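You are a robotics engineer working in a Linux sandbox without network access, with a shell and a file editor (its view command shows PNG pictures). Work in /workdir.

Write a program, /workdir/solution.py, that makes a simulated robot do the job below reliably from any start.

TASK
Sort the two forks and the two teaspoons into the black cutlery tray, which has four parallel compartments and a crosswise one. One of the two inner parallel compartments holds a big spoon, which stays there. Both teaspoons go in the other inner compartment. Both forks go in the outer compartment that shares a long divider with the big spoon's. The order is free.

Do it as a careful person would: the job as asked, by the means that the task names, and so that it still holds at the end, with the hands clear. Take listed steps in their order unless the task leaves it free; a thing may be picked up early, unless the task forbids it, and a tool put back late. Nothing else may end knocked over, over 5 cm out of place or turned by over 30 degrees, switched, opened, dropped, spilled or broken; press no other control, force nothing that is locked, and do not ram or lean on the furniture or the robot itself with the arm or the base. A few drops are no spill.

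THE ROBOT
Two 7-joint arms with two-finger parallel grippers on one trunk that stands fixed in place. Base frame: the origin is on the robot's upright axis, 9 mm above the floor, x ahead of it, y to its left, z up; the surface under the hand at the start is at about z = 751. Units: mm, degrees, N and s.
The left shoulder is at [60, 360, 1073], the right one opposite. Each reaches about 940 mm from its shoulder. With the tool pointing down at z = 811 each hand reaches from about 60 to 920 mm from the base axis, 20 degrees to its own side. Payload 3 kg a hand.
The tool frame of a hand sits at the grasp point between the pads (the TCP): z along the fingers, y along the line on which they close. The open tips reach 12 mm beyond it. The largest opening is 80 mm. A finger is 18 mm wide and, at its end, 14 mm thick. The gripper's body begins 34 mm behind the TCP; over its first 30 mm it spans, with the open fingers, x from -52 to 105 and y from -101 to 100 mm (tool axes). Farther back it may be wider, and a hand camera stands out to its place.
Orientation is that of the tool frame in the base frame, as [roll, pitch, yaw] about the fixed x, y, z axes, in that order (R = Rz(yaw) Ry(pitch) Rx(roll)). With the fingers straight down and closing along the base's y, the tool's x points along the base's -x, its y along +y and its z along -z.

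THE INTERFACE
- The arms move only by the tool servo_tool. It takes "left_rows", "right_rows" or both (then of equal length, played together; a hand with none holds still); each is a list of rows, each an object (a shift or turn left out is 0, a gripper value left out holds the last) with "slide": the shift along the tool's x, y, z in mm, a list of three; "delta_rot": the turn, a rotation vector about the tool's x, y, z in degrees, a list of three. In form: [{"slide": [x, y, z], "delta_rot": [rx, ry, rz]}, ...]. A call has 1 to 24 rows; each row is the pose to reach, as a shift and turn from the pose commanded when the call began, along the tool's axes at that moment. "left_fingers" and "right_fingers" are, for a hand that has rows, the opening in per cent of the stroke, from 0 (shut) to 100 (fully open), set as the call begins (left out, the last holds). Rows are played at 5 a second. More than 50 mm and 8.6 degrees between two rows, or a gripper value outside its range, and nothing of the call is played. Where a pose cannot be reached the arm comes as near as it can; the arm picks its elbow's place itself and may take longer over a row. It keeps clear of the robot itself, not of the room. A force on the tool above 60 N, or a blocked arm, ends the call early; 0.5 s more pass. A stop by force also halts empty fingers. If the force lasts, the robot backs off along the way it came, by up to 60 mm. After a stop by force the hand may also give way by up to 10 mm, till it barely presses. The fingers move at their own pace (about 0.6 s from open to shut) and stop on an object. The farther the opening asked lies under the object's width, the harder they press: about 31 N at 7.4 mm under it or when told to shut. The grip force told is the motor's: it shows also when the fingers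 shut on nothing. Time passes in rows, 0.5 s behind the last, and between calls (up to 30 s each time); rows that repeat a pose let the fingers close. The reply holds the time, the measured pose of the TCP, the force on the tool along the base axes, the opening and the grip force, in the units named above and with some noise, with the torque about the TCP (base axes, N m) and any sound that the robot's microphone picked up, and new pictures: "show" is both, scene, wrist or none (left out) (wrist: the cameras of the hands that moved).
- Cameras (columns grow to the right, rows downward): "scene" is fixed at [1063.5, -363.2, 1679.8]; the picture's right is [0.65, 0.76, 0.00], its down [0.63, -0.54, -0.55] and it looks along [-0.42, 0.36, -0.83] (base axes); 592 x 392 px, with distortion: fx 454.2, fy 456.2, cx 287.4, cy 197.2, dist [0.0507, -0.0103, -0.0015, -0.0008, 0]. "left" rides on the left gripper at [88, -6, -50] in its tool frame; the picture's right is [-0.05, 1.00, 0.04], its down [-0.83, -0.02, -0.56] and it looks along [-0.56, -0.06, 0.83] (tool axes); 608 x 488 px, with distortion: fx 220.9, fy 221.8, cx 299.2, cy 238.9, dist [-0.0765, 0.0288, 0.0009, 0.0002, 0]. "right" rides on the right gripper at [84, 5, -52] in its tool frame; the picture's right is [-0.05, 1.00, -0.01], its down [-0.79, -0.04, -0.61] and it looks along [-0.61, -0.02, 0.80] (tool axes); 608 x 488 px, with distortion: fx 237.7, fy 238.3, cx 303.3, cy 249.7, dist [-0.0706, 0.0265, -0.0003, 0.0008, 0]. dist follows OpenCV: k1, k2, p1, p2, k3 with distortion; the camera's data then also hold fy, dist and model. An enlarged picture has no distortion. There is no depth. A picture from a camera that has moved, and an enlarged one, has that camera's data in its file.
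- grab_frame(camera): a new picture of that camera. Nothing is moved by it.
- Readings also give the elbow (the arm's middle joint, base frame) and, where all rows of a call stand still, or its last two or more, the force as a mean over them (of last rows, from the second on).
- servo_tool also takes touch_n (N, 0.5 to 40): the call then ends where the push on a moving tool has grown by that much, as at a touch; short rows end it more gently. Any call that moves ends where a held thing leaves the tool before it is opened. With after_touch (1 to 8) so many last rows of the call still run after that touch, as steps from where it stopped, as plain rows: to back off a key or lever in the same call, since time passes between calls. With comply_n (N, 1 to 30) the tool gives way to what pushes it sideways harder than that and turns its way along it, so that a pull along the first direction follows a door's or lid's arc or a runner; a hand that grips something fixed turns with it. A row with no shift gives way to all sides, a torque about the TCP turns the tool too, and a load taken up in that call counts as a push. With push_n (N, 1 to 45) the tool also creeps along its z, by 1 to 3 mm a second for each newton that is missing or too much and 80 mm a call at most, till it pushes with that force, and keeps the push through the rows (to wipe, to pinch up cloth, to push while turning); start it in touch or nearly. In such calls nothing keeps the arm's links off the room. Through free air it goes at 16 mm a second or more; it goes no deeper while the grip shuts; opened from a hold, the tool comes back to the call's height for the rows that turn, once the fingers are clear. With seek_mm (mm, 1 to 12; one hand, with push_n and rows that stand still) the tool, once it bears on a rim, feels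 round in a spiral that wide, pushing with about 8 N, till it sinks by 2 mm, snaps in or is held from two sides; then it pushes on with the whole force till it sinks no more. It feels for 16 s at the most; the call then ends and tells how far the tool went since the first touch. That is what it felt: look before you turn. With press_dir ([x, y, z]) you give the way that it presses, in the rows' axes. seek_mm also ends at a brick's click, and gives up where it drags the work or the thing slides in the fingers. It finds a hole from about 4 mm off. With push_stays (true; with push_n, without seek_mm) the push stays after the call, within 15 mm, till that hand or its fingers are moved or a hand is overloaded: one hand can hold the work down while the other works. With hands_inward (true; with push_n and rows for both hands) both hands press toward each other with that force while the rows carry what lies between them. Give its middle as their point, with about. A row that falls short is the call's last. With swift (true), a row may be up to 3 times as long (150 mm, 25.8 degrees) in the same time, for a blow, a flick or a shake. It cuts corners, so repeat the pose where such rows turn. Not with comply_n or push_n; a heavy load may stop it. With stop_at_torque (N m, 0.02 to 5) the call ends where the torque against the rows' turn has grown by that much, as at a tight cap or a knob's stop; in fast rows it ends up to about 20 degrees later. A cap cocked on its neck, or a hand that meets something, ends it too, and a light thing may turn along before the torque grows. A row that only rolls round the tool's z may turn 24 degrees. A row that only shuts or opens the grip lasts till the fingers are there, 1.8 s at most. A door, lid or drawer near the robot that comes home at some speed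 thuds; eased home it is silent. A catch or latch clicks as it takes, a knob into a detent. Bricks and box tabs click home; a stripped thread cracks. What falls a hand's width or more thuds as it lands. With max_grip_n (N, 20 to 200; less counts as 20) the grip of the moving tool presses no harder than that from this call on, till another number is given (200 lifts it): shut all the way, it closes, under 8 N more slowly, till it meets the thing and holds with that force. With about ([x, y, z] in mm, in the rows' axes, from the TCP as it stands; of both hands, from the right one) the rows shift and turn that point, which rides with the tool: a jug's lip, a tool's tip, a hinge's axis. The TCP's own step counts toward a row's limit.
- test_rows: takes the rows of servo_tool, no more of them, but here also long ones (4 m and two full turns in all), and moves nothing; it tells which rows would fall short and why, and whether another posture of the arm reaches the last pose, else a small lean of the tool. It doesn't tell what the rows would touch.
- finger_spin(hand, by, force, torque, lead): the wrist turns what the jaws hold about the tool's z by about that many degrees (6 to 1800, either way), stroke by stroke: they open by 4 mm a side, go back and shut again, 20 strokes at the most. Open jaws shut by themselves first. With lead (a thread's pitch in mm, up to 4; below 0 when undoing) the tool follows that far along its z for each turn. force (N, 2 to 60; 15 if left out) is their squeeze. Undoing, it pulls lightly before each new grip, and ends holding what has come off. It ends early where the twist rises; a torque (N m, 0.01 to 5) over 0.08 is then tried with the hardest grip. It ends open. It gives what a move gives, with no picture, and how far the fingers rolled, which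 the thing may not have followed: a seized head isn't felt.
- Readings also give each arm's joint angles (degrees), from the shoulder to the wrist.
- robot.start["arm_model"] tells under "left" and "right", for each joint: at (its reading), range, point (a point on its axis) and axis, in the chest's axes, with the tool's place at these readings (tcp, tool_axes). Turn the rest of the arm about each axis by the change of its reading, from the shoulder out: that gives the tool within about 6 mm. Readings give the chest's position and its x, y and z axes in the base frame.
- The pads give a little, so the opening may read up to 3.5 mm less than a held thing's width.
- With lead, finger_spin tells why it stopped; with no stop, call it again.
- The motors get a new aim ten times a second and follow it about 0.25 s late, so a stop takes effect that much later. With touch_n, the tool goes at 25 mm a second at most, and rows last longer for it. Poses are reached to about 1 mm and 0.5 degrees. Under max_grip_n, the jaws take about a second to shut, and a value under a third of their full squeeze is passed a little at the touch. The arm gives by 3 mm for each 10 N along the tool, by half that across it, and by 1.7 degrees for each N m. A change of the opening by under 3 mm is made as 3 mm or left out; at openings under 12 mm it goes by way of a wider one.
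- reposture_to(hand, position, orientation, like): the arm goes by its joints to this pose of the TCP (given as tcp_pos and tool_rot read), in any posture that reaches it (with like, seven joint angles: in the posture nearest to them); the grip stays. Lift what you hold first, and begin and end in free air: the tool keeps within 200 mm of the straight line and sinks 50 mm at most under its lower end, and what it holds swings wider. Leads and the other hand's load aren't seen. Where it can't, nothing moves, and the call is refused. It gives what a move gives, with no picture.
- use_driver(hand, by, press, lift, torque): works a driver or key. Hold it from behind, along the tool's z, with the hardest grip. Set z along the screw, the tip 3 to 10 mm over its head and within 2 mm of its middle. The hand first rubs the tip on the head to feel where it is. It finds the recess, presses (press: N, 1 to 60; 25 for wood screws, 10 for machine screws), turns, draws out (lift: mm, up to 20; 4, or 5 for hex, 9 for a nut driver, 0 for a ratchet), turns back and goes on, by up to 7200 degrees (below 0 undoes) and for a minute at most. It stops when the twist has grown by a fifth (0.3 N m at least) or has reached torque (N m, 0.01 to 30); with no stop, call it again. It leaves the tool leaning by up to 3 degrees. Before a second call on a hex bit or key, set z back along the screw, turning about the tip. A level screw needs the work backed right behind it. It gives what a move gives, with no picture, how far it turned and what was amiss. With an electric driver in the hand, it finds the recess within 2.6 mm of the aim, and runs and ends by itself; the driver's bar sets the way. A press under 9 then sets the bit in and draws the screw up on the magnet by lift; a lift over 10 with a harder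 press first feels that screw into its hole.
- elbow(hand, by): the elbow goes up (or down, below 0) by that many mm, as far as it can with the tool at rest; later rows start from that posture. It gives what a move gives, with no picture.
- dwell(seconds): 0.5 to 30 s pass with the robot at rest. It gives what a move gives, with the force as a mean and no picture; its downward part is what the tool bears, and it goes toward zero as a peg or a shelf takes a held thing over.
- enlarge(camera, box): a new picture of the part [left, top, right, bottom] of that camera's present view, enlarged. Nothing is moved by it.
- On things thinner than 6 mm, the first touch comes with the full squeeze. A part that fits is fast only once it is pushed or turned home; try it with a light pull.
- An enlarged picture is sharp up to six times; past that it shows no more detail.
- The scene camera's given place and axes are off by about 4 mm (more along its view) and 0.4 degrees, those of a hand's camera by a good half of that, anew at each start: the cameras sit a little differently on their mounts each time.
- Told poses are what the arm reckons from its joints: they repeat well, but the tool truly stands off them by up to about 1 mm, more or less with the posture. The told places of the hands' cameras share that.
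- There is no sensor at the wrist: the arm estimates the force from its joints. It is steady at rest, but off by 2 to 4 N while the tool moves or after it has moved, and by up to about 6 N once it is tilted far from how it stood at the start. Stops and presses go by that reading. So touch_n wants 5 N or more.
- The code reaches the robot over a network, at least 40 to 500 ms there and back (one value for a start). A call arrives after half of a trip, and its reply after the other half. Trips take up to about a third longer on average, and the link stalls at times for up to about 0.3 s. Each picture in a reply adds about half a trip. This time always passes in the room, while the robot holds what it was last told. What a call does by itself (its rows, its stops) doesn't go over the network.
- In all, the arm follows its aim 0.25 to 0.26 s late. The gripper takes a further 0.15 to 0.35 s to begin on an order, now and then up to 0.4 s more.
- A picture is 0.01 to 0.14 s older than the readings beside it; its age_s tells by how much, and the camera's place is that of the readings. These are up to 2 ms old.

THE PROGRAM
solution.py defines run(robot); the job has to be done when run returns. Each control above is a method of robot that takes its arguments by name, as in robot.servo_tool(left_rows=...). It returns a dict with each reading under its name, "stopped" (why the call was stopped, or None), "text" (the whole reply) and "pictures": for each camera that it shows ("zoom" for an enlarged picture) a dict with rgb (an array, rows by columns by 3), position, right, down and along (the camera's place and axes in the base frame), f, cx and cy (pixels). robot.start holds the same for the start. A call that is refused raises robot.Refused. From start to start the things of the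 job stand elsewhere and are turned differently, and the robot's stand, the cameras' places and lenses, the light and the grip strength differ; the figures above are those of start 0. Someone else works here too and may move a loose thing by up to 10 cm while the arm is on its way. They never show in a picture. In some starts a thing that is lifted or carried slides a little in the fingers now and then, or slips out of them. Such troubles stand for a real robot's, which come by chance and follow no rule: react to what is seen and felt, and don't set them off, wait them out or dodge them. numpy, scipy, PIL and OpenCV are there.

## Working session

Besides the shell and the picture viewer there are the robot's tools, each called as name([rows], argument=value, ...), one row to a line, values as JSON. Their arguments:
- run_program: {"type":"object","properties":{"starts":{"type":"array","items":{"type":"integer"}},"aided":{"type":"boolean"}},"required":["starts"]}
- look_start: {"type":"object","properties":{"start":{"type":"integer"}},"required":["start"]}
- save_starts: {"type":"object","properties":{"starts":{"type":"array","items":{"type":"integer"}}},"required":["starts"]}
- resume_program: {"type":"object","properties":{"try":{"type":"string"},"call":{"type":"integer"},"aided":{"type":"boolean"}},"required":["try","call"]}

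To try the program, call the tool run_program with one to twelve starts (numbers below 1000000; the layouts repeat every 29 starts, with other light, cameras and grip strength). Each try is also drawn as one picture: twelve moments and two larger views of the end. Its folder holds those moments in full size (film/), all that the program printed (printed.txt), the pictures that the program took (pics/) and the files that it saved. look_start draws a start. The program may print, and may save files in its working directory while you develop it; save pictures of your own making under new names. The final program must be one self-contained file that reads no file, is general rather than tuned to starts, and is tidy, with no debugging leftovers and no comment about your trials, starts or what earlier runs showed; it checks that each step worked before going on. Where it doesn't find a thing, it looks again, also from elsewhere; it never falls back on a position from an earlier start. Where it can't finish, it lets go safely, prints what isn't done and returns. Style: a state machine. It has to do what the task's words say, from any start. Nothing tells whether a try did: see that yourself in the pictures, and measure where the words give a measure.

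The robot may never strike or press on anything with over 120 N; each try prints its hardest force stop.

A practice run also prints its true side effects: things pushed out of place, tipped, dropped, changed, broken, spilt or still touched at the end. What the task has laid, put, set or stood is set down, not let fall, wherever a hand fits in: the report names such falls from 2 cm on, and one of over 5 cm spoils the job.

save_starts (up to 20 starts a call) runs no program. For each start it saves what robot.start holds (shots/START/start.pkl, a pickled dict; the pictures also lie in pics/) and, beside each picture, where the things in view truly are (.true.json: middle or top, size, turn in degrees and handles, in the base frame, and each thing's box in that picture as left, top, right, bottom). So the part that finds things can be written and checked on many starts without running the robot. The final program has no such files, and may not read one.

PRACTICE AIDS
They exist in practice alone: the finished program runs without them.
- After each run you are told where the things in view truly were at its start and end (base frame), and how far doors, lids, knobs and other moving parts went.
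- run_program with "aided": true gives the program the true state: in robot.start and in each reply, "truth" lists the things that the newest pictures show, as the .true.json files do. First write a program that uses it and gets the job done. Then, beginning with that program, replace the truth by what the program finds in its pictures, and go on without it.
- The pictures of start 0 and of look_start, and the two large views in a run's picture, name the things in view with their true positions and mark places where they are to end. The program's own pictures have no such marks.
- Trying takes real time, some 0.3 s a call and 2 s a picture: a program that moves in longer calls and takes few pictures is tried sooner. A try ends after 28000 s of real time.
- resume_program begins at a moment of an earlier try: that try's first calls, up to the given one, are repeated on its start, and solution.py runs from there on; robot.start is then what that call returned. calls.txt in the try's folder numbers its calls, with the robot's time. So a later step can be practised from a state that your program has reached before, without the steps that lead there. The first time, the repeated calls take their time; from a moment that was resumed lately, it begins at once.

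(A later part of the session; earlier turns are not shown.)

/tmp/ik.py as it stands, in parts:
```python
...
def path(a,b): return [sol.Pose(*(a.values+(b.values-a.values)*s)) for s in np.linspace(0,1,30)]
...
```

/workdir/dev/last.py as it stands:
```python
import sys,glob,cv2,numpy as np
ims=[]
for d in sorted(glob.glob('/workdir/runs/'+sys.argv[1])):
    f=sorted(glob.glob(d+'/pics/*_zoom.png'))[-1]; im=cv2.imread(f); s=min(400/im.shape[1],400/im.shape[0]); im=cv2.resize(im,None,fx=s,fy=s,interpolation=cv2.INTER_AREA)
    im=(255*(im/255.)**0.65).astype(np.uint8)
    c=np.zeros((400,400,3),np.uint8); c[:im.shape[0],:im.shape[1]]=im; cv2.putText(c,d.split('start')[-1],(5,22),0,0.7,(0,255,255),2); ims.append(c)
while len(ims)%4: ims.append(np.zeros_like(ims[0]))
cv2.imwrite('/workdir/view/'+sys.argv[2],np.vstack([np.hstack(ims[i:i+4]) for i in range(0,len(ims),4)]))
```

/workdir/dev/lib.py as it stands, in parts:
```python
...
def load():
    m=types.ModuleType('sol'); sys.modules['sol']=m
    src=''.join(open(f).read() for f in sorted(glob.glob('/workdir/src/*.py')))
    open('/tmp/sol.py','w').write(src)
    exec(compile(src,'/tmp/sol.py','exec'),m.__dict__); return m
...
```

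View /workdir/view/last027.png

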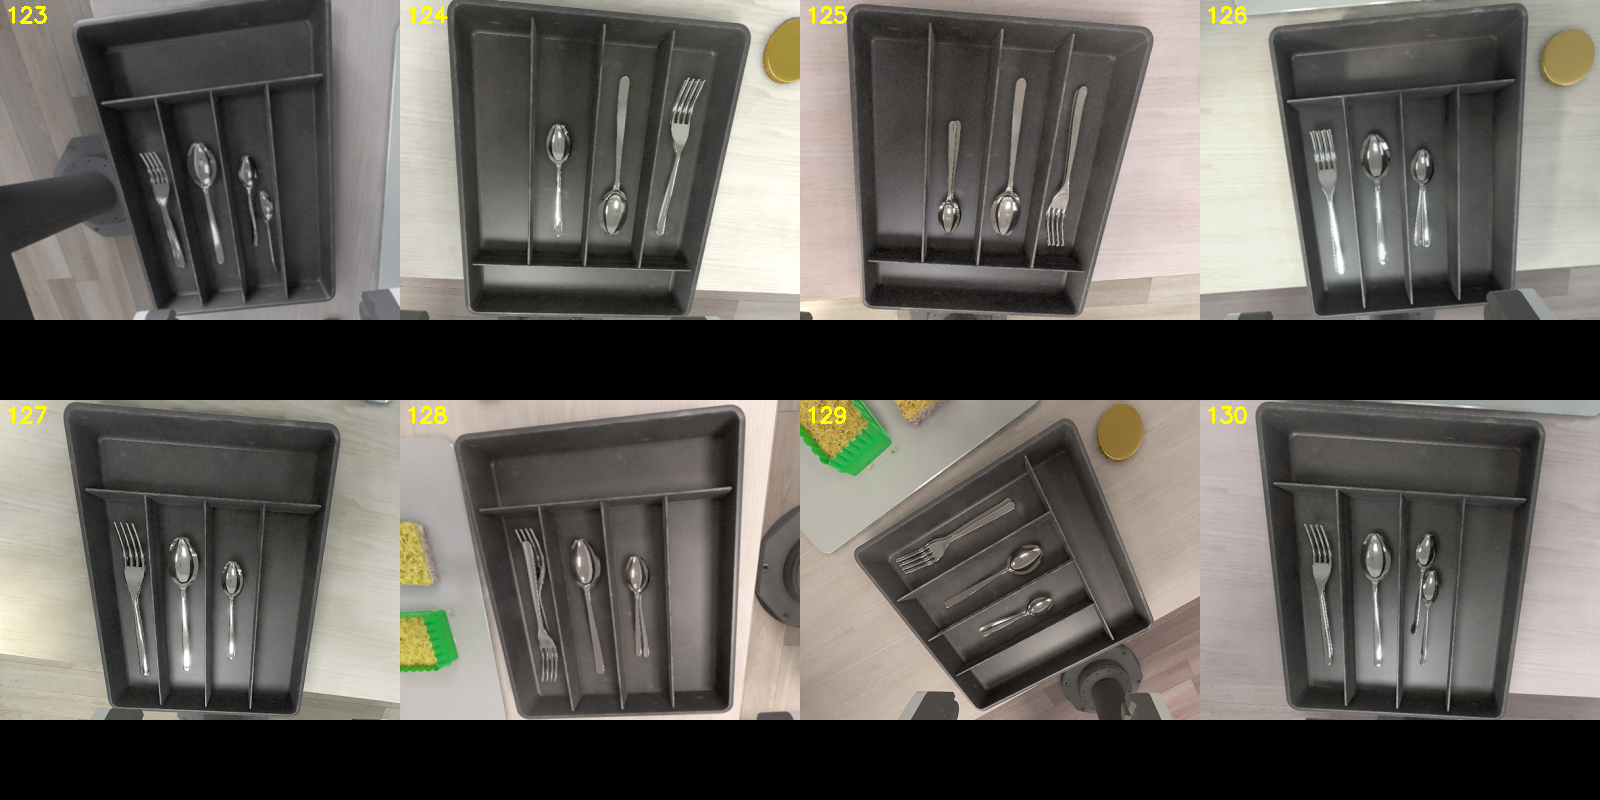

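run_program(starts=[131,132,133,134,135,136,137,138], aided=false)

```text
start 131: the program ran to its end; ended at 351 s after 147 calls; force stops 0; side effects: none; picture: runs/028_start131/film.png
truly, at the start (base frame, mm): fork middle [670.0, 104.0, 761.0], turned 180.0 degrees; cutlery tray top [646.0, -1.0, 754.0], turned -97.0 degrees; fork middle [766.0, 267.0, 761.0], turned -68.0 degrees; teaspoon middle [627.0, -397.0, 757.0], turned -7.0 degrees; cutlery tray top [628.0, -147.0, 754.0], turned -97.0 degrees; teaspoon middle [617.0, -498.0, 757.0], turned 92.0 degrees; cutlery tray middle [664.0, -115.0, 775.0], turned -97.0 degrees; spoon middle [637.0, -74.0, 763.0], turned -7.0 degrees; red caviar jar lid middle [759.0, -362.0, 755.0], turned -108.0 degrees
truly, at the end (base frame, mm): fork middle [644.0, 3.0, 765.0], turned -8.0 degrees; cutlery tray top [647.0, -1.0, 754.0], turned -97.0 degrees; fork middle [645.0, -1.0, 769.0], turned -7.0 degrees; teaspoon middle [625.0, -147.0, 761.0], turned -7.0 degrees; cutlery tray top [628.0, -147.0, 754.0], turned -97.0 degrees; teaspoon middle [626.0, -143.0, 764.0], turned -9.0 degrees; red caviar jar lid middle [759.0, -362.0, 755.0], turned -108.0 degrees; black caviar jar lid middle [805.0, -475.0, 755.0], turned -137.0 degrees

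start 132: the program ran to its end; ended at 331 s after 143 calls; force stops 0; side effects: none; picture: runs/028_start132/film.png
truly, at the start (base frame, mm): fork middle [573.0, 262.0, 779.0], turned 29.0 degrees; cutlery tray top [707.0, -98.0, 772.0], turned 95.0 degrees; fork middle [600.0, 512.0, 779.0], turned -50.0 degrees; teaspoon middle [573.0, -317.0, 775.0], turned 89.0 degrees; cutlery tray top [696.0, 46.0, 772.0], turned 95.0 degrees; teaspoon middle [773.0, -340.0, 775.0], turned -96.0 degrees; spoon middle [702.0, -26.0, 781.0], turned -175.0 degrees; cutlery tray middle [667.0, 7.0, 795.0], turned 95.0 degrees; red caviar jar lid middle [838.0, -192.0, 772.0], turned -55.0 degrees; black caviar jar lid middle [853.0, -351.0, 772.0], turned -119.0 degrees
truly, at the end (base frame, mm): fork middle [701.0, -100.0, 787.0], turned 4.0 degrees; cutlery tray top [708.0, -98.0, 772.0], turned 95.0 degrees; fork middle [704.0, -104.0, 783.0], turned 6.0 degrees; teaspoon middle [698.0, 44.0, 779.0], turned -176.0 degrees; cutlery tray top [696.0, 46.0, 772.0], turned 95.0 degrees; teaspoon middle [696.0, 51.0, 781.0], turned -172.0 degrees; bowl of chopped egg middle [835.0, 527.0, 804.0], turned -87.0 degrees

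start 133: the program ran to its end; ended at 324 s after 146 calls; force stops 0; side effects: none; picture: runs/028_start133/film.png
truly, at the start (base frame, mm): fork middle [711.0, 302.0, 765.0], turned 99.0 degrees; cutlery tray top [604.0, -35.0, 759.0], turned -4.0 degrees; fork middle [588.0, 470.0, 765.0], turned -158.0 degrees; teaspoon middle [586.0, -286.0, 762.0], turned -113.0 degrees; cutlery tray top [741.0, -45.0, 759.0], turned -4.0 degrees; teaspoon middle [717.0, -457.0, 762.0], turned 131.0 degrees; bowl of chopped crab stick middle [831.0, 332.0, 792.0], turned -48.0 degrees; spoon middle [672.0, -40.0, 768.0], turned 86.0 degrees; cutlery tray middle [709.0, -12.0, 782.0], turned -4.0 degrees; bowl of chopped egg middle [832.0, 518.0, 792.0], turned -143.0 degrees; large square mould middle [972.0, 78.0, 781.0], turned -85.0 degrees; artificial sprig middle [1030.0, 317.0, 769.0], turned -143.0 degrees; black caviar jar lid middle [808.0, -351.0, 760.0], turned -63.0 degrees; layered salad portion middle [974.0, 78.0, 771.0]; red caviar jar lid middle [835.0, -255.0, 760.0], turned -60.0 degrees
truly, at the end (base frame, mm): fork middle [602.0, -31.0, 773.0], turned 86.0 degrees; cutlery tray top [603.0, -35.0, 759.0], turned -4.0 degrees; fork middle [602.0, -33.0, 770.0], turned 87.0 degrees; teaspoon middle [738.0, -41.0, 767.0], turned -95.0 degrees; cutlery tray top [741.0, -45.0, 759.0], turned -4.0 degrees; teaspoon middle [737.0, -42.0, 770.0], turned -98.0 degrees; black caviar jar lid middle [808.0, -351.0, 760.0], turned -63.0 degrees; bowl of chopped crab stick middle [831.0, 332.0, 792.0], turned -48.0 degrees

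start 134: the program ran to its end; ended at 318 s after 152 calls; force stops 0; side effects: none; picture: runs/028_start134/film.png
truly, at the start (base frame, mm): fork middle [597.0, 155.0, 764.0], turned 161.0 degrees; cutlery tray top [643.0, 27.0, 758.0], turned -95.0 degrees; fork middle [724.0, 449.0, 764.0], turned 145.0 degrees; teaspoon middle [611.0, -296.0, 760.0], turned -49.0 degrees; cutlery tray top [631.0, -109.0, 758.0], turned -95.0 degrees; teaspoon middle [516.0, -590.0, 760.0], turned -136.0 degrees; spoon middle [637.0, -41.0, 767.0], turned -5.0 degrees; red caviar jar lid middle [771.0, -320.0, 758.0], turned -65.0 degrees; cutlery tray middle [667.0, -78.0, 780.0], turned -95.0 degrees; bowl of chopped crab stick middle [865.0, 253.0, 790.0], turned -59.0 degrees; black caviar jar lid middle [810.0, -467.0, 758.0], turned -91.0 degrees; opened jar of red caviar middle [870.0, -356.0, 780.0], turned -114.0 degrees
truly, at the end (base frame, mm): fork middle [643.0, 26.0, 768.0], turned -6.0 degrees; cutlery tray top [643.0, 26.0, 758.0], turned -95.0 degrees; fork middle [640.0, 26.0, 772.0], turned -5.0 degrees; teaspoon middle [628.0, -110.0, 765.0], turned -5.0 degrees; cutlery tray top [631.0, -109.0, 758.0], turned -95.0 degrees; teaspoon middle [630.0, -104.0, 767.0], turned -8.0 degrees; black caviar jar lid middle [810.0, -467.0, 758.0], turned -91.0 degrees; red caviar jar lid middle [771.0, -320.0, 758.0], turned -65.0 degrees

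start 135: the program ran to its end; ended at 393 s after 159 calls; force stops 0; side effects: none; picture: runs/028_start135/film.png
truly, at the start (base frame, mm): fork middle [671.0, 290.0, 776.0], turned -1.0 degrees; cutlery tray top [643.0, 141.0, 769.0], turned -90.0 degrees; fork middle [597.0, 455.0, 776.0], turned -64.0 degrees; teaspoon middle [720.0, -204.0, 773.0], turned 88.0 degrees; cutlery tray top [642.0, 7.0, 769.0], turned -90.0 degrees; teaspoon middle [752.0, -355.0, 773.0], turned 149.0 degrees; red caviar jar lid middle [804.0, -222.0, 770.0], turned -129.0 degrees; cutlery tray middle [676.0, 40.0, 789.0], turned -90.0 degrees; spoon middle [642.0, 74.0, 778.0], turned 0.0 degrees; opened jar of red caviar middle [905.0, -232.0, 792.0], turned -79.0 degrees; black caviar jar lid middle [864.0, -361.0, 770.0], turned -62.0 degrees
truly, at the end (base frame, mm): fork middle [638.0, 141.0, 779.0], turned -1.0 degrees; cutlery tray top [643.0, 141.0, 769.0], turned -90.0 degrees; fork middle [636.0, 145.0, 783.0], turned -1.0 degrees; teaspoon middle [634.0, 5.0, 776.0], turned -2.0 degrees; cutlery tray top [642.0, 7.0, 769.0], turned -90.0 degrees; teaspoon middle [635.0, 12.0, 778.0], turned -5.0 degrees; bowl of chopped egg middle [829.0, 577.0, 802.0], turned -75.0 degrees

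start 136: the program ran to its end; ended at 360 s after 147 calls; force stops 0; side effects: none; picture: runs/028_start136/film.png
truly, at the start (base frame, mm): fork middle [747.0, 403.0, 781.0], turned -106.0 degrees; cutlery tray top [617.0, 191.0, 774.0], turned -88.0 degrees; fork middle [578.0, 511.0, 781.0], turned -77.0 degrees; teaspoon middle [546.0, -212.0, 776.0], turned 89.0 degrees; cutlery tray top [622.0, 50.0, 774.0], turned -88.0 degrees; teaspoon middle [677.0, -404.0, 776.0], turned -84.0 degrees; red caviar jar lid middle [793.0, -185.0, 774.0], turned -137.0 degrees; black caviar jar lid middle [764.0, -366.0, 774.0], turned -125.0 degrees; spoon middle [619.0, 120.0, 783.0], turned 2.0 degrees; cutlery tray middle [656.0, 87.0, 796.0], turned -88.0 degrees; bowl of chopped crab stick middle [877.0, 321.0, 806.0], turned -96.0 degrees; opened jar of red caviar middle [940.0, -235.0, 796.0], turned -127.0 degrees; bowl of chopped egg middle [901.0, 546.0, 806.0], turned -116.0 degrees; opened jar of black caviar middle [922.0, -400.0, 796.0], turned -106.0 degrees
truly, at the end (base frame, mm): fork middle [616.0, 191.0, 789.0], turned 2.0 degrees; cutlery tray top [617.0, 192.0, 774.0], turned -88.0 degrees; fork middle [617.0, 188.0, 785.0], turned 2.0 degrees; teaspoon middle [617.0, 51.0, 781.0], turned 2.0 degrees; cutlery tray top [622.0, 52.0, 774.0], turned -88.0 degrees; teaspoon middle [618.0, 49.0, 785.0], turned 0.0 degrees; black caviar jar lid middle [764.0, -366.0, 774.0], turned -125.0 degrees

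start 137: the program ran to its end; ended at 303 s after 135 calls; force stops 0; side effects: none; picture: runs/028_start137/film.png
truly, at the start (base frame, mm): fork middle [611.0, 368.0, 779.0], turned -150.0 degrees; cutlery tray top [669.0, -13.0, 772.0], turned 86.0 degrees; fork middle [585.0, 543.0, 779.0], turned 126.0 degrees; teaspoon middle [667.0, -163.0, 775.0], turned 82.0 degrees; cutlery tray top [680.0, 133.0, 772.0], turned 86.0 degrees; teaspoon middle [772.0, -374.0, 775.0], turned -85.0 degrees; cutlery tray middle [643.0, 99.0, 792.0], turned 86.0 degrees; spoon middle [674.0, 60.0, 781.0], turned 176.0 degrees; red caviar jar lid middle [802.0, -187.0, 773.0], turned -136.0 degrees; black caviar jar lid middle [913.0, -269.0, 773.0], turned -73.0 degrees; opened jar of red caviar middle [948.0, -182.0, 795.0], turned -102.0 degrees
truly, at the end (base frame, mm): fork middle [670.0, -13.0, 787.0], turned 176.0 degrees; cutlery tray top [669.0, -13.0, 772.0], turned 86.0 degrees; fork middle [669.0, -12.0, 783.0], turned 175.0 degrees; teaspoon middle [652.0, 134.0, 779.0], turned 174.0 degrees; cutlery tray top [680.0, 133.0, 772.0], turned 86.0 degrees; teaspoon middle [651.0, 132.0, 783.0], turned 176.0 degrees; bowl of chopped egg middle [810.0, 603.0, 805.0], turned -140.0 degrees

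start 138: the program ran to its end; ended at 325 s after 141 calls; force stops 0; side effects: none; picture: runs/028_start138/film.png
truly, at the start (base frame, mm): fork middle [693.0, 177.0, 768.0], turned -154.0 degrees; cutlery tray top [624.0, 57.0, 762.0], turned -95.0 degrees; fork middle [728.0, 345.0, 768.0], turned 171.0 degrees; teaspoon middle [605.0, -239.0, 765.0], turned -5.0 degrees; cutlery tray top [612.0, -83.0, 762.0], turned -95.0 degrees; teaspoon middle [647.0, -367.0, 765.0], turned -149.0 degrees; red caviar jar lid middle [759.0, -294.0, 762.0], turned -135.0 degrees; cutlery tray middle [646.0, -51.0, 785.0], turned -95.0 degrees; spoon middle [618.0, -13.0, 771.0], turned -5.0 degrees; black caviar jar lid middle [783.0, -463.0, 762.0], turned -135.0 degrees
truly, at the end (base frame, mm): fork middle [627.0, 59.0, 777.0], turned 174.0 degrees; cutlery tray top [624.0, 57.0, 762.0], turned -95.0 degrees; fork middle [624.0, 62.0, 773.0], turned 176.0 degrees; teaspoon middle [608.0, -84.0, 769.0], turned -5.0 degrees; cutlery tray top [612.0, -83.0, 762.0], turned -95.0 degrees; teaspoon middle [610.0, -78.0, 771.0], turned -8.0 degrees; black caviar jar lid middle [783.0, -463.0, 762.0], turned -135.0 degrees; red caviar jar lid middle [759.0, -294.0, 762.0], turned -135.0 degrees
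```

```bash
cd /workdir && python dev/last.py '028_*' last028.png; cat runs/028_*/printed.txt; md5sum solution.py runs/027_start123/solution.py runs/028_start138/solution.py; cat runs/028_start131/pics/0*_right.json | head -c 900; echo; cat > dev/seq.py <<'EOF'
import sys,glob,json,os,re
for d in sorted(glob.glob('/workdir/runs/02[78]_*')):
    fs=sorted(glob.glob(d+'/pics/*.json')); P=[(int(os.path.basename(f)[:3]),os.path.basename(f)[4:-5],json.load(open(f))) for f in fs if not os.path.basename(f).startswith('000')]
    out=[];i=0
    while i<len(P):
        n,c,j=P[i]; z=j['position'][2]-760
        if i+3<len(P) and P[i+1][1]=='zoom': out.append(('T' if z>330 else 'i')); i+=4; continue
        if z>300: 
            if out[-1:]!=['S']: out.append('S')
        else: out.append(f'{c[0]}{n}')
        i+=1
    print(d[-3:],' '.join(out))
EOF
python dev/seq.py
```

```text
6af72a6a8a4adc5085b990a144fd3e86  solution.py
6af72a6a8a4adc5085b990a144fd3e86  runs/027_start123/solution.py
6af72a6a8a4adc5085b990a144fd3e86  runs/028_start138/solution.py
{"position": [436.9, -258.2, 1092.7], "right": [-0.005, 0.9993, -0.0385], "down": [0.8713, 0.0232, 0.4901], "along": [0.4906, -0.0311, -0.8708], "f": 230.4, "cx": 307.4, "cy": 241.8, "fy": 229.9, "dist": [-0.0206, 0.0024, 0.0012, 0.0007, 0], "model": "radial", "age_s": 0.039}{"position": [547.7, -75.9, 1145.5], "right": [-0.0103, 0.9993, -0.0358], "down": [0.9686, 0.0188, 0.2481], "along": [0.2486, -0.032, -0.9681], "f": 230.4, "cx": 307.4, "cy": 241.8, "fy": 229.9, "dist": [-0.0206, 0.0024, 0.0012, 0.0007, 0], "model": "radial", "age_s": 0.024}{"position": [448.6, -216.4, 1147.4], "right": [-0.0196, 0.9991, -0.0372], "down": [0.9698, 0.0281, 0.2424], "along": [0.2432, -0.0313, -0.9694], "f": 230.4, "cx": 307.4, "cy": 241.8, "fy":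 229.9, "dist": [-0.0206, 0.0024, 0.0012, 0.0007, 0], "model": "radial", "age_s": 0.036}{"position": [617.8, -326.7, 1146.9], "right": [-0.0111, 0.9994, -0.0329
123 S T i r40 r49 T i r75 r82 T i i l115 l124 T i l146 l154 T
124 S T i r43 r52 T i r77 r86 T i l113 l120 T i r142 r149 T i l174 l182 T
125 S T i r42 i r62 r71 T i r98 r106 T i l132 l140 T S T i l202 l209 T
126 S T i l38 l47 T i l71 l79 T i r106 r114 T i r138 r147 T
127 S T i l38 l48 T i r74 r83 T i r106 r113 T i l140 l147 T
128 S T i l41 l51 T i r79 T i T i r122 r128 T i r151 r159 T i r182 r191 T i l214 i l229 l237 T i r261 r268 T
129 S T i l37 l46 T i l71 l80 T i r106 r115 T i r139 r146 T
130 S T i l38 i l47 l55 T i r84 r93 T i i r125 i r141 r150 T T T T T i r211 r220 T i i l250 l257 T
131 S T i r43 r53 T i r79 r89 T i i l120 l130 T i l152 l159 T
132 S T i l38 l48 T i r78 r87 T i r111 r120 T i l147 l155 T
133 S T i l40 l50 T i r77 r86 T i r111 r119 T i i l152 l160 T
134 S T i l39 l49 T i r78 r85 T i r108 i r123 r132 T i l156 l164 T
135 S T i l40 l49 T i l75 i i l99 l106 T i r133 r141 T i r166 r175 T
136 S T i l38 l47 T i l72 l82 T i r108 r116 T i i r152 r160 T
137 S T i l38 l47 T i l72 l81 T i r106 r114 T i r137 r145 T
138 S T i r42 r51 T i r75 r84 T i l110 l118 T i l141 l148 T
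```

View /workdir/view/last028.png

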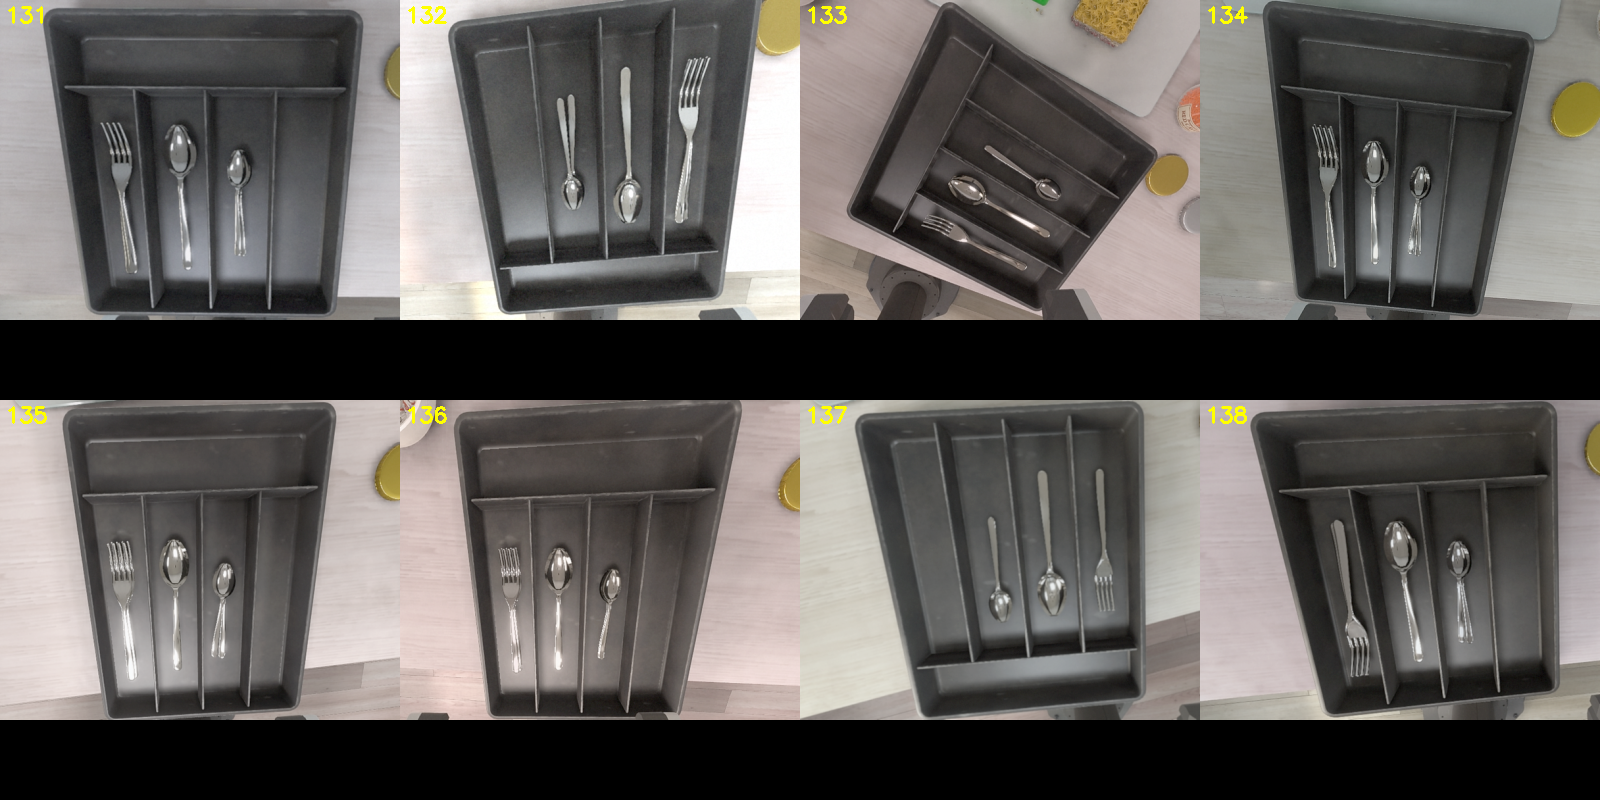

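```bash
cd /workdir && cat > dev/strip.py <<'EOF'
import sys,glob,cv2,os,numpy as np
rows=[]
for spec in sys.argv[2:]:
    run,a,b=spec.split(':'); d=glob.glob('/workdir/runs/02[78]_start'+run)[0]
    fs=[f for f in sorted(glob.glob(d+'/pics/*.png')) if int(a)<=int(os.path.basename(f)[:3])<=int(b)]
    keep=[];i=0
    while i<len(fs):
        if i+1<len(fs) and 'zoom' in fs[i+1]: keep.append(fs[i+1]); i+=4
        else: keep.append(fs[i]); i+=1
    for f in keep:
        im=cv2.resize(cv2.imread(f),(320,256),interpolation=cv2.INTER_AREA); im=(255*(im/255.)**0.75).astype(np.uint8)
        cv2.putText(im,run+' '+os.path.basename(f)[:-4],(5,18),0,0.55,(0,0,255),2); rows.append(im)
    while len(rows)%5: rows.append(np.zeros_like(rows[0]))
cv2.imwrite('/workdir/view/'+sys.argv[1],np.vstack([np.hstack(rows[i:i+5]) for i in range(0,len(rows),5)]))
EOF
python dev/strip.py odd130.png 130:28:55 130:107:232; python dev/strip.py odd_rest.png 124:113:149 125:34:71 134:100:132 135:67:99; python dev/strip.py odd128.png 128:51:142 128:206:237
```

```text
(no output)
```

View /workdir/view/odd130.png

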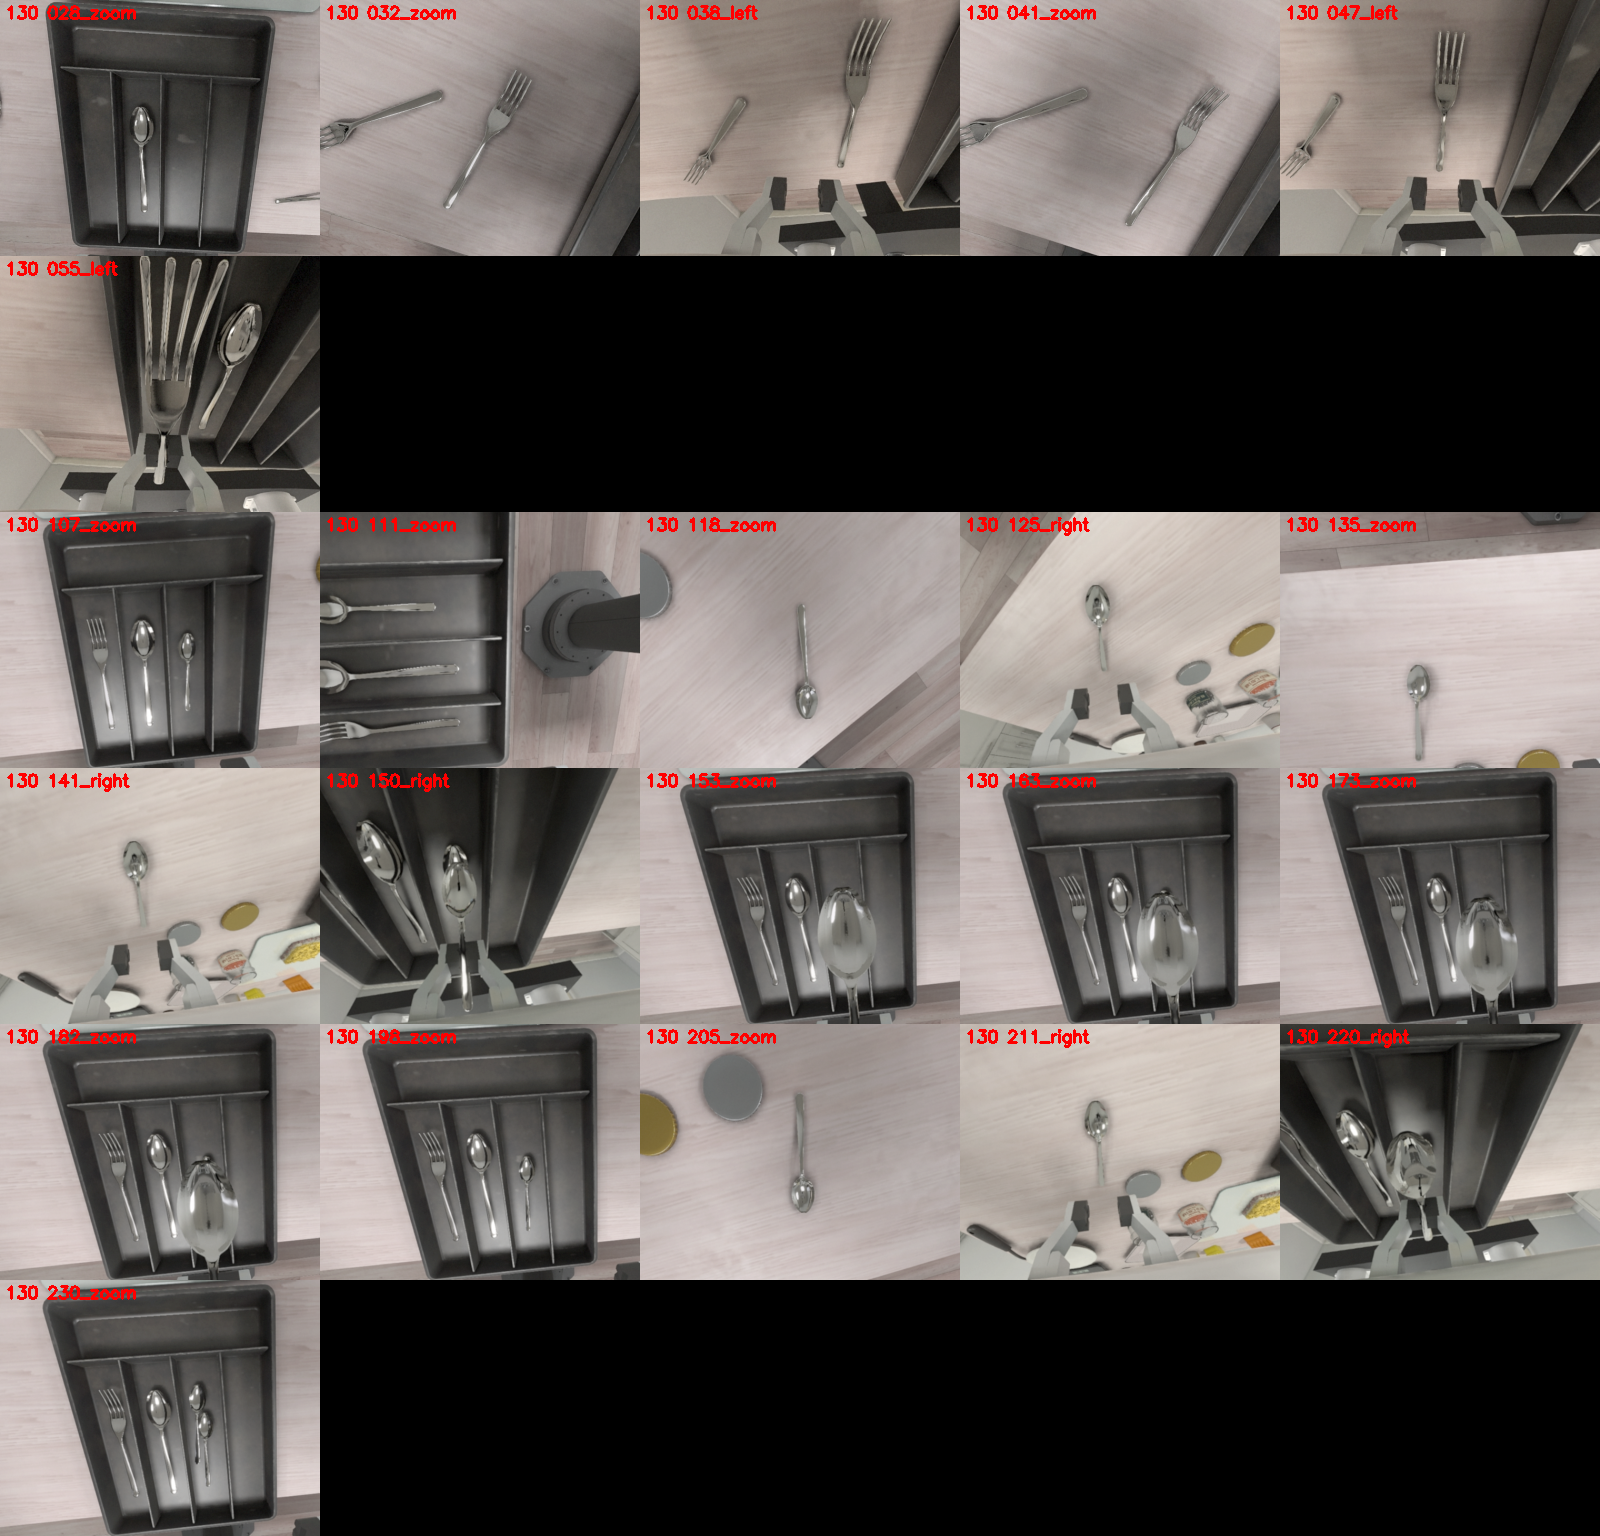

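View /workdir/view/odd_rest.png

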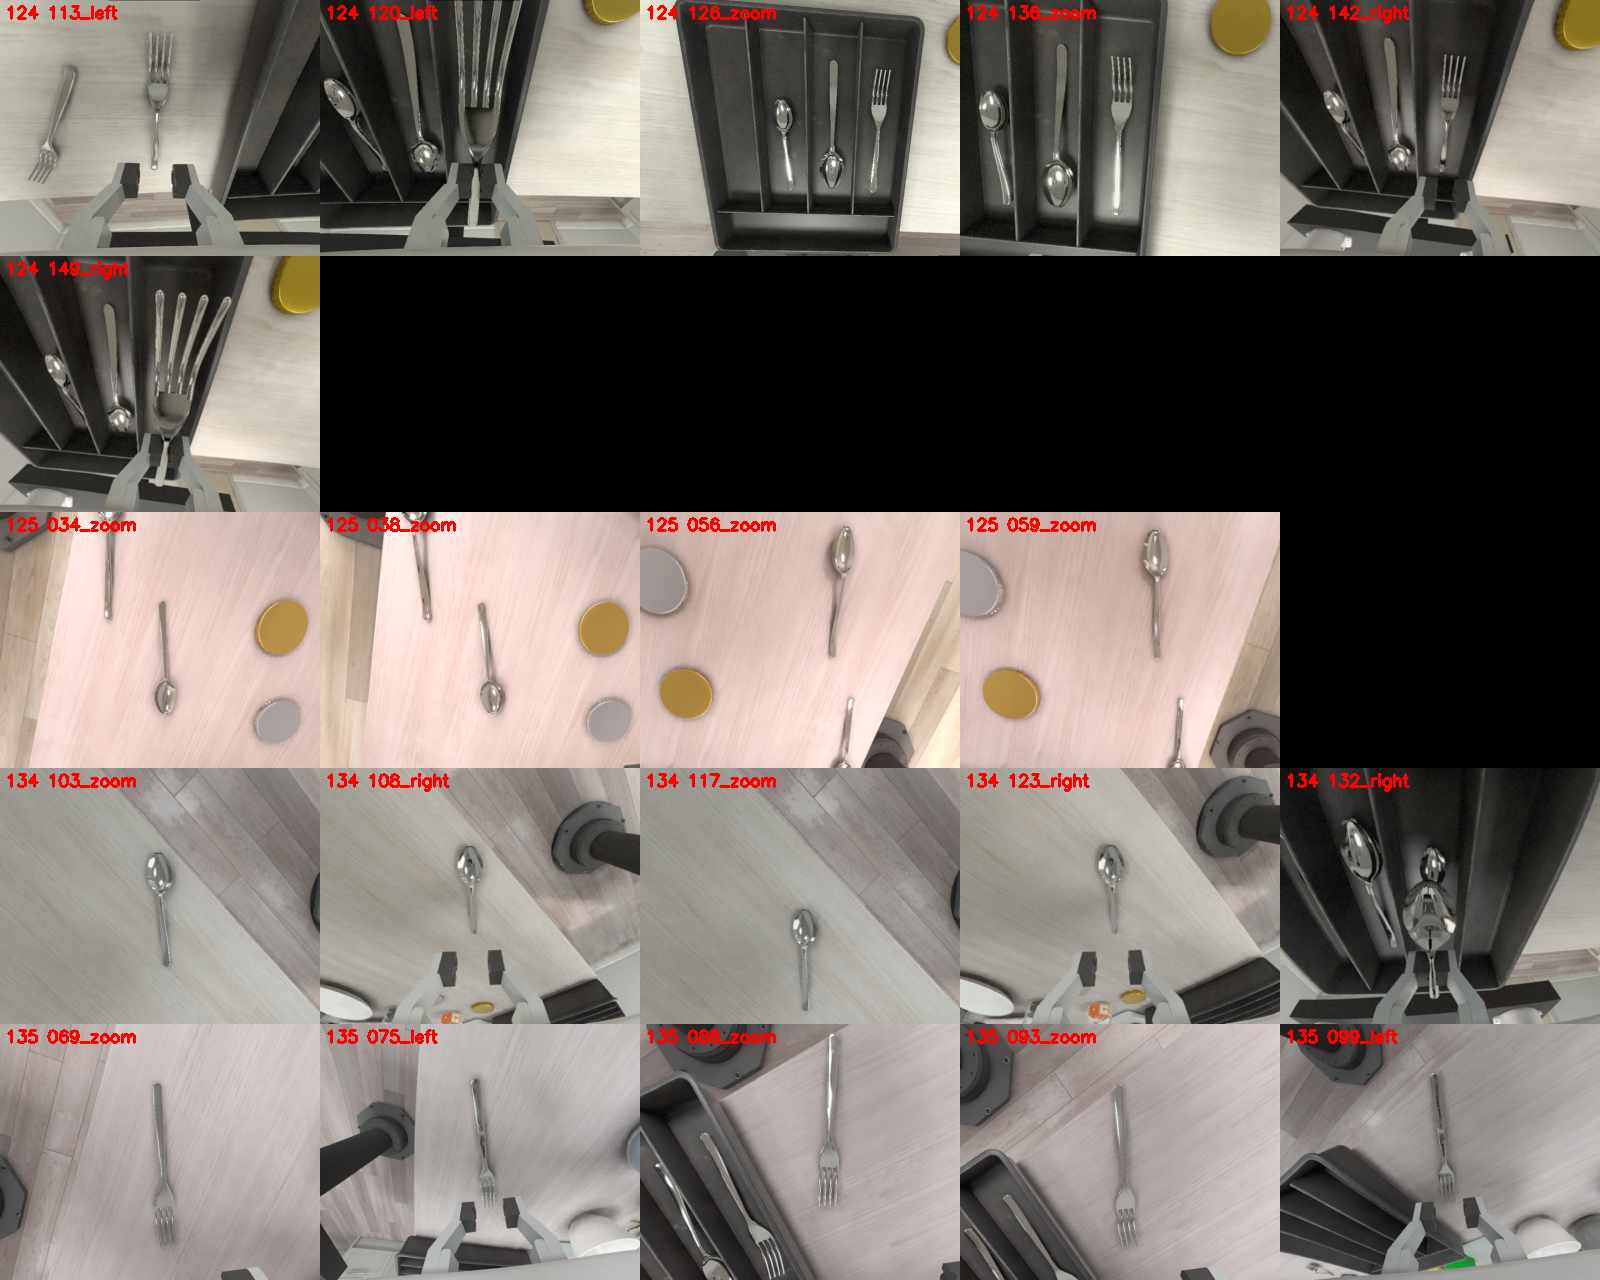

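View /workdir/view/odd128.png

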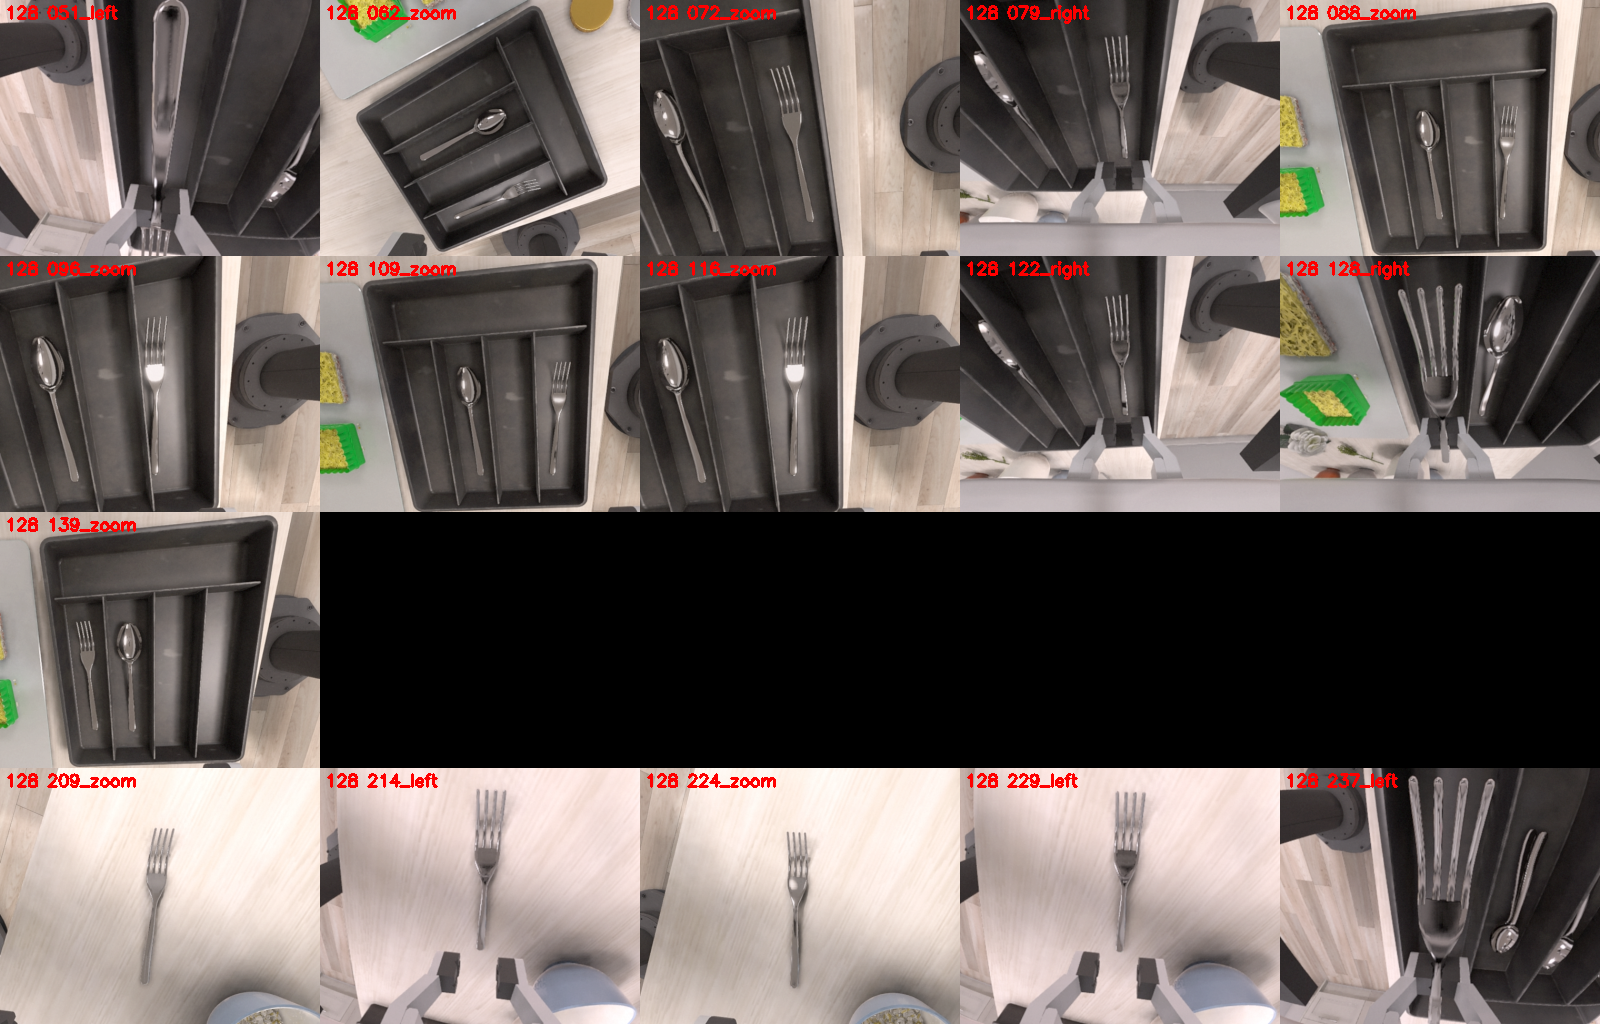

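```bash
cd /workdir && python - <<'EOF'
import glob
for s in (126,124,125,128,130,134,135):
    d=glob.glob(f'runs/02[78]_start{s}')[0]
    C=[l.split() for l in open(d+'/calls.txt')]; t=[float(c[1]) for c in C]; n=[c[3] for c in C]
    print('==',s)
    first=n.index('enlarge')
    for i in range(first,len(C)-1):
        if n[i]=='grab_frame' and n[i+1]!='enlarge':
            j=i+1
            while j<len(C) and n[j]=='servo_tool': j+=1
            nxt='look' if j+1<len(C) and n[j+1]=='enlarge' else 'shot'
            if j-i>3: print('  ',C[i][0],[round(t[k]-t[k-1],1) for k in range(i+1,j)],nxt)
EOF
md5sum solution.py dev/final_v3.py
```

```text
== 126
   32 [4.1, 2.8, 0.8, 1.8, 2.2, 3.1] shot
   39 [4.0, 2.8, 1.3, 1.4, 1.6, 2.0, 2.2] look
   59 [3.9, 1.7, 1.8, 2.2, 1.9] shot
   65 [4.0, 2.8, 1.4, 1.3, 1.6, 1.8, 2.2] look
   88 [4.0, 2.1, 0.7, 1.8, 2.2, 3.8] shot
   95 [4.1, 2.5, 1.6, 1.4, 1.7, 2.0, 2.0] look
   116 [4.0, 2.8, 0.7, 1.8, 2.2, 5.4] shot
   123 [4.1, 1.9, 1.5, 1.4, 1.8, 1.7, 2.0] look
== 124
   35 [4.0, 3.0, 0.9, 1.8, 2.4, 3.1] shot
   42 [4.2, 3.8, 1.7, 1.5, 1.8, 2.1, 2.1] look
   62 [4.1, 2.9, 0.8, 1.9, 2.4, 4.9] shot
   69 [4.2, 2.7, 1.8, 1.5, 1.7, 1.9, 2.0] look
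   92 [4.0, 1.7, 1.9, 2.3, 3.5] shot
   98 [3.5, 1.9, 2.2] look
   117 [4.3, 2.7, 0.9, 1.8, 2.4, 1.3] shot
   124 [4.2, 3.9, 2.3, 1.5, 1.9, 2.0, 2.3] look
   146 [4.2, 2.9, 0.8, 2.1, 2.4, 5.2] shot
   153 [4.2, 3.1, 1.9, 1.4, 1.7, 1.9, 2.2] look
== 125
   35 [4.2, 2.7, 0.9, 1.8, 1.8, 1.5, 1.6, 2.0, 1.8] look
   51 [4.1, 2.6, 0.9, 1.8, 2.4, 4.4] shot
   58 [4.1, 3.6, 1.8, 1.5, 1.6, 2.0, 5.5, 2.0] look
   80 [4.1, 2.7, 0.8, 1.9, 2.4, 3.4] shot
   87 [4.2, 2.2, 1.9, 1.4, 1.8, 1.9, 5.4, 2.0] look
   110 [4.1, 2.6, 0.8, 1.9, 2.3, 4.4] shot
   117 [4.2, 3.0, 1.8, 1.4, 1.9, 2.0, 5.5, 2.1] look
   172 [4.0, 2.6, 0.8, 1.8, 2.3, 3.7] shot
   179 [4.1, 3.0, 1.8, 1.4, 1.6, 1.9, 5.4, 2.0] look
== 128
   33 [4.4, 2.9, 1.0, 2.1, 2.5, 4.6] shot
   40 [4.4, 3.4, 2.0, 1.6, 1.9, 2.2, 5.2] look
   62 [4.3, 2.0, 2.0, 2.5, 1.2, 2.3] look
   98 [4.3, 2.1, 2.0, 2.5, 2.7] shot
   104 [4.4, 3.5, 1.8, 1.6, 1.9, 2.2, 2.2] look
   124 [4.4, 2.7, 1.0, 2.0, 2.5, 4.1] shot
   131 [4.2, 3.9, 1.8, 1.6, 2.1, 2.2, 2.3] look
   152 [4.5, 2.7, 1.1, 2.0, 2.5, 5.6, 2.3] shot
   160 [4.4, 2.8, 2.0, 1.6, 2.1, 2.0, 2.2] look
   181 [4.5, 2.4, 1.0, 2.1, 1.5, 1.9, 2.0] look
   195 [4.5, 3.0, 1.0, 2.1, 2.4, 4.9] shot
   202 [4.4, 3.2, 1.8, 1.7, 1.8, 2.3, 5.2] look
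   224 [4.2, 1.9, 2.0, 2.5, 2.6] shot
   230 [4.4, 3.5, 1.8, 1.7, 2.0, 2.0, 2.3] look
== 130
   40 [3.9, 1.8, 1.8, 2.3, 2.0] shot
   46 [4.1, 3.8, 2.3, 1.4, 1.8, 2.0, 2.3] look
   69 [4.1, 2.9, 0.9, 1.9, 2.2, 3.4] shot
   76 [4.1, 4.3, 1.6, 1.4, 1.6, 2.0, 2.0] look
   103 [4.2, 2.8, 0.8, 1.8, 2.3, 1.6, 1.9] look
   117 [4.1, 2.7, 0.8, 1.8, 2.3, 5.4, 1.9] shot
   181 [4.2, 2.8, 0.8, 1.8, 2.3, 5.4, 1.8] shot
   189 [4.1, 2.4, 1.6, 1.5, 1.8, 1.8, 2.0] look
   216 [4.2, 2.6, 0.8, 1.9, 2.2, 4.8] shot
   223 [4.1, 2.4, 1.8, 1.4, 1.7, 1.8, 2.2] look
== 134
   33 [3.9, 1.5, 1.6, 2.2, 5.4, 1.1] shot
   40 [4.0, 3.0, 1.7, 1.4, 1.6, 2.0, 2.1] look
   63 [3.9, 1.8, 1.7, 2.2, 2.4] shot
   69 [4.0, 2.8, 1.7, 1.4, 1.7, 1.8, 2.0] look
   89 [4.1, 2.8, 0.7, 1.8, 1.7, 1.8] look
   102 [4.1, 2.3, 0.8, 1.7, 2.2, 5.0] shot
   109 [4.0, 2.2, 1.5, 1.4, 1.6, 1.7, 2.0] look
   131 [4.1, 2.5, 0.8, 1.7, 2.2, 5.4] shot
   138 [3.9, 2.7, 1.6, 1.4, 1.8, 1.8, 2.1] look
== 135
   32 [4.7, 3.0, 1.1, 2.0, 2.6, 2.4] shot
   39 [4.4, 4.1, 2.0, 1.7, 2.0, 2.3, 2.5] look
   59 [4.6, 2.8, 1.1, 2.1, 2.6, 2.4, 1.8] look
   79 [4.5, 1.9, 2.0, 2.6, 2.3] shot
   85 [4.5, 3.3, 2.1, 1.7, 1.9, 2.2, 5.6, 2.3] look
   108 [4.6, 3.2, 1.0, 2.1, 2.5, 3.9] shot
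   115 [4.5, 3.9, 2.1, 1.7, 2.1, 2.0, 5.9, 2.3] look
   137 [4.5, 2.5, 1.1, 2.1, 2.5, 5.7, 2.7] shot
   145 [4.5, 2.6, 2.1, 1.7, 2.1, 2.0, 2.4] look
6af72a6a8a4adc5085b990a144fd3e86  solution.py
6af72a6a8a4adc5085b990a144fd3e86  dev/final_v3.py
```

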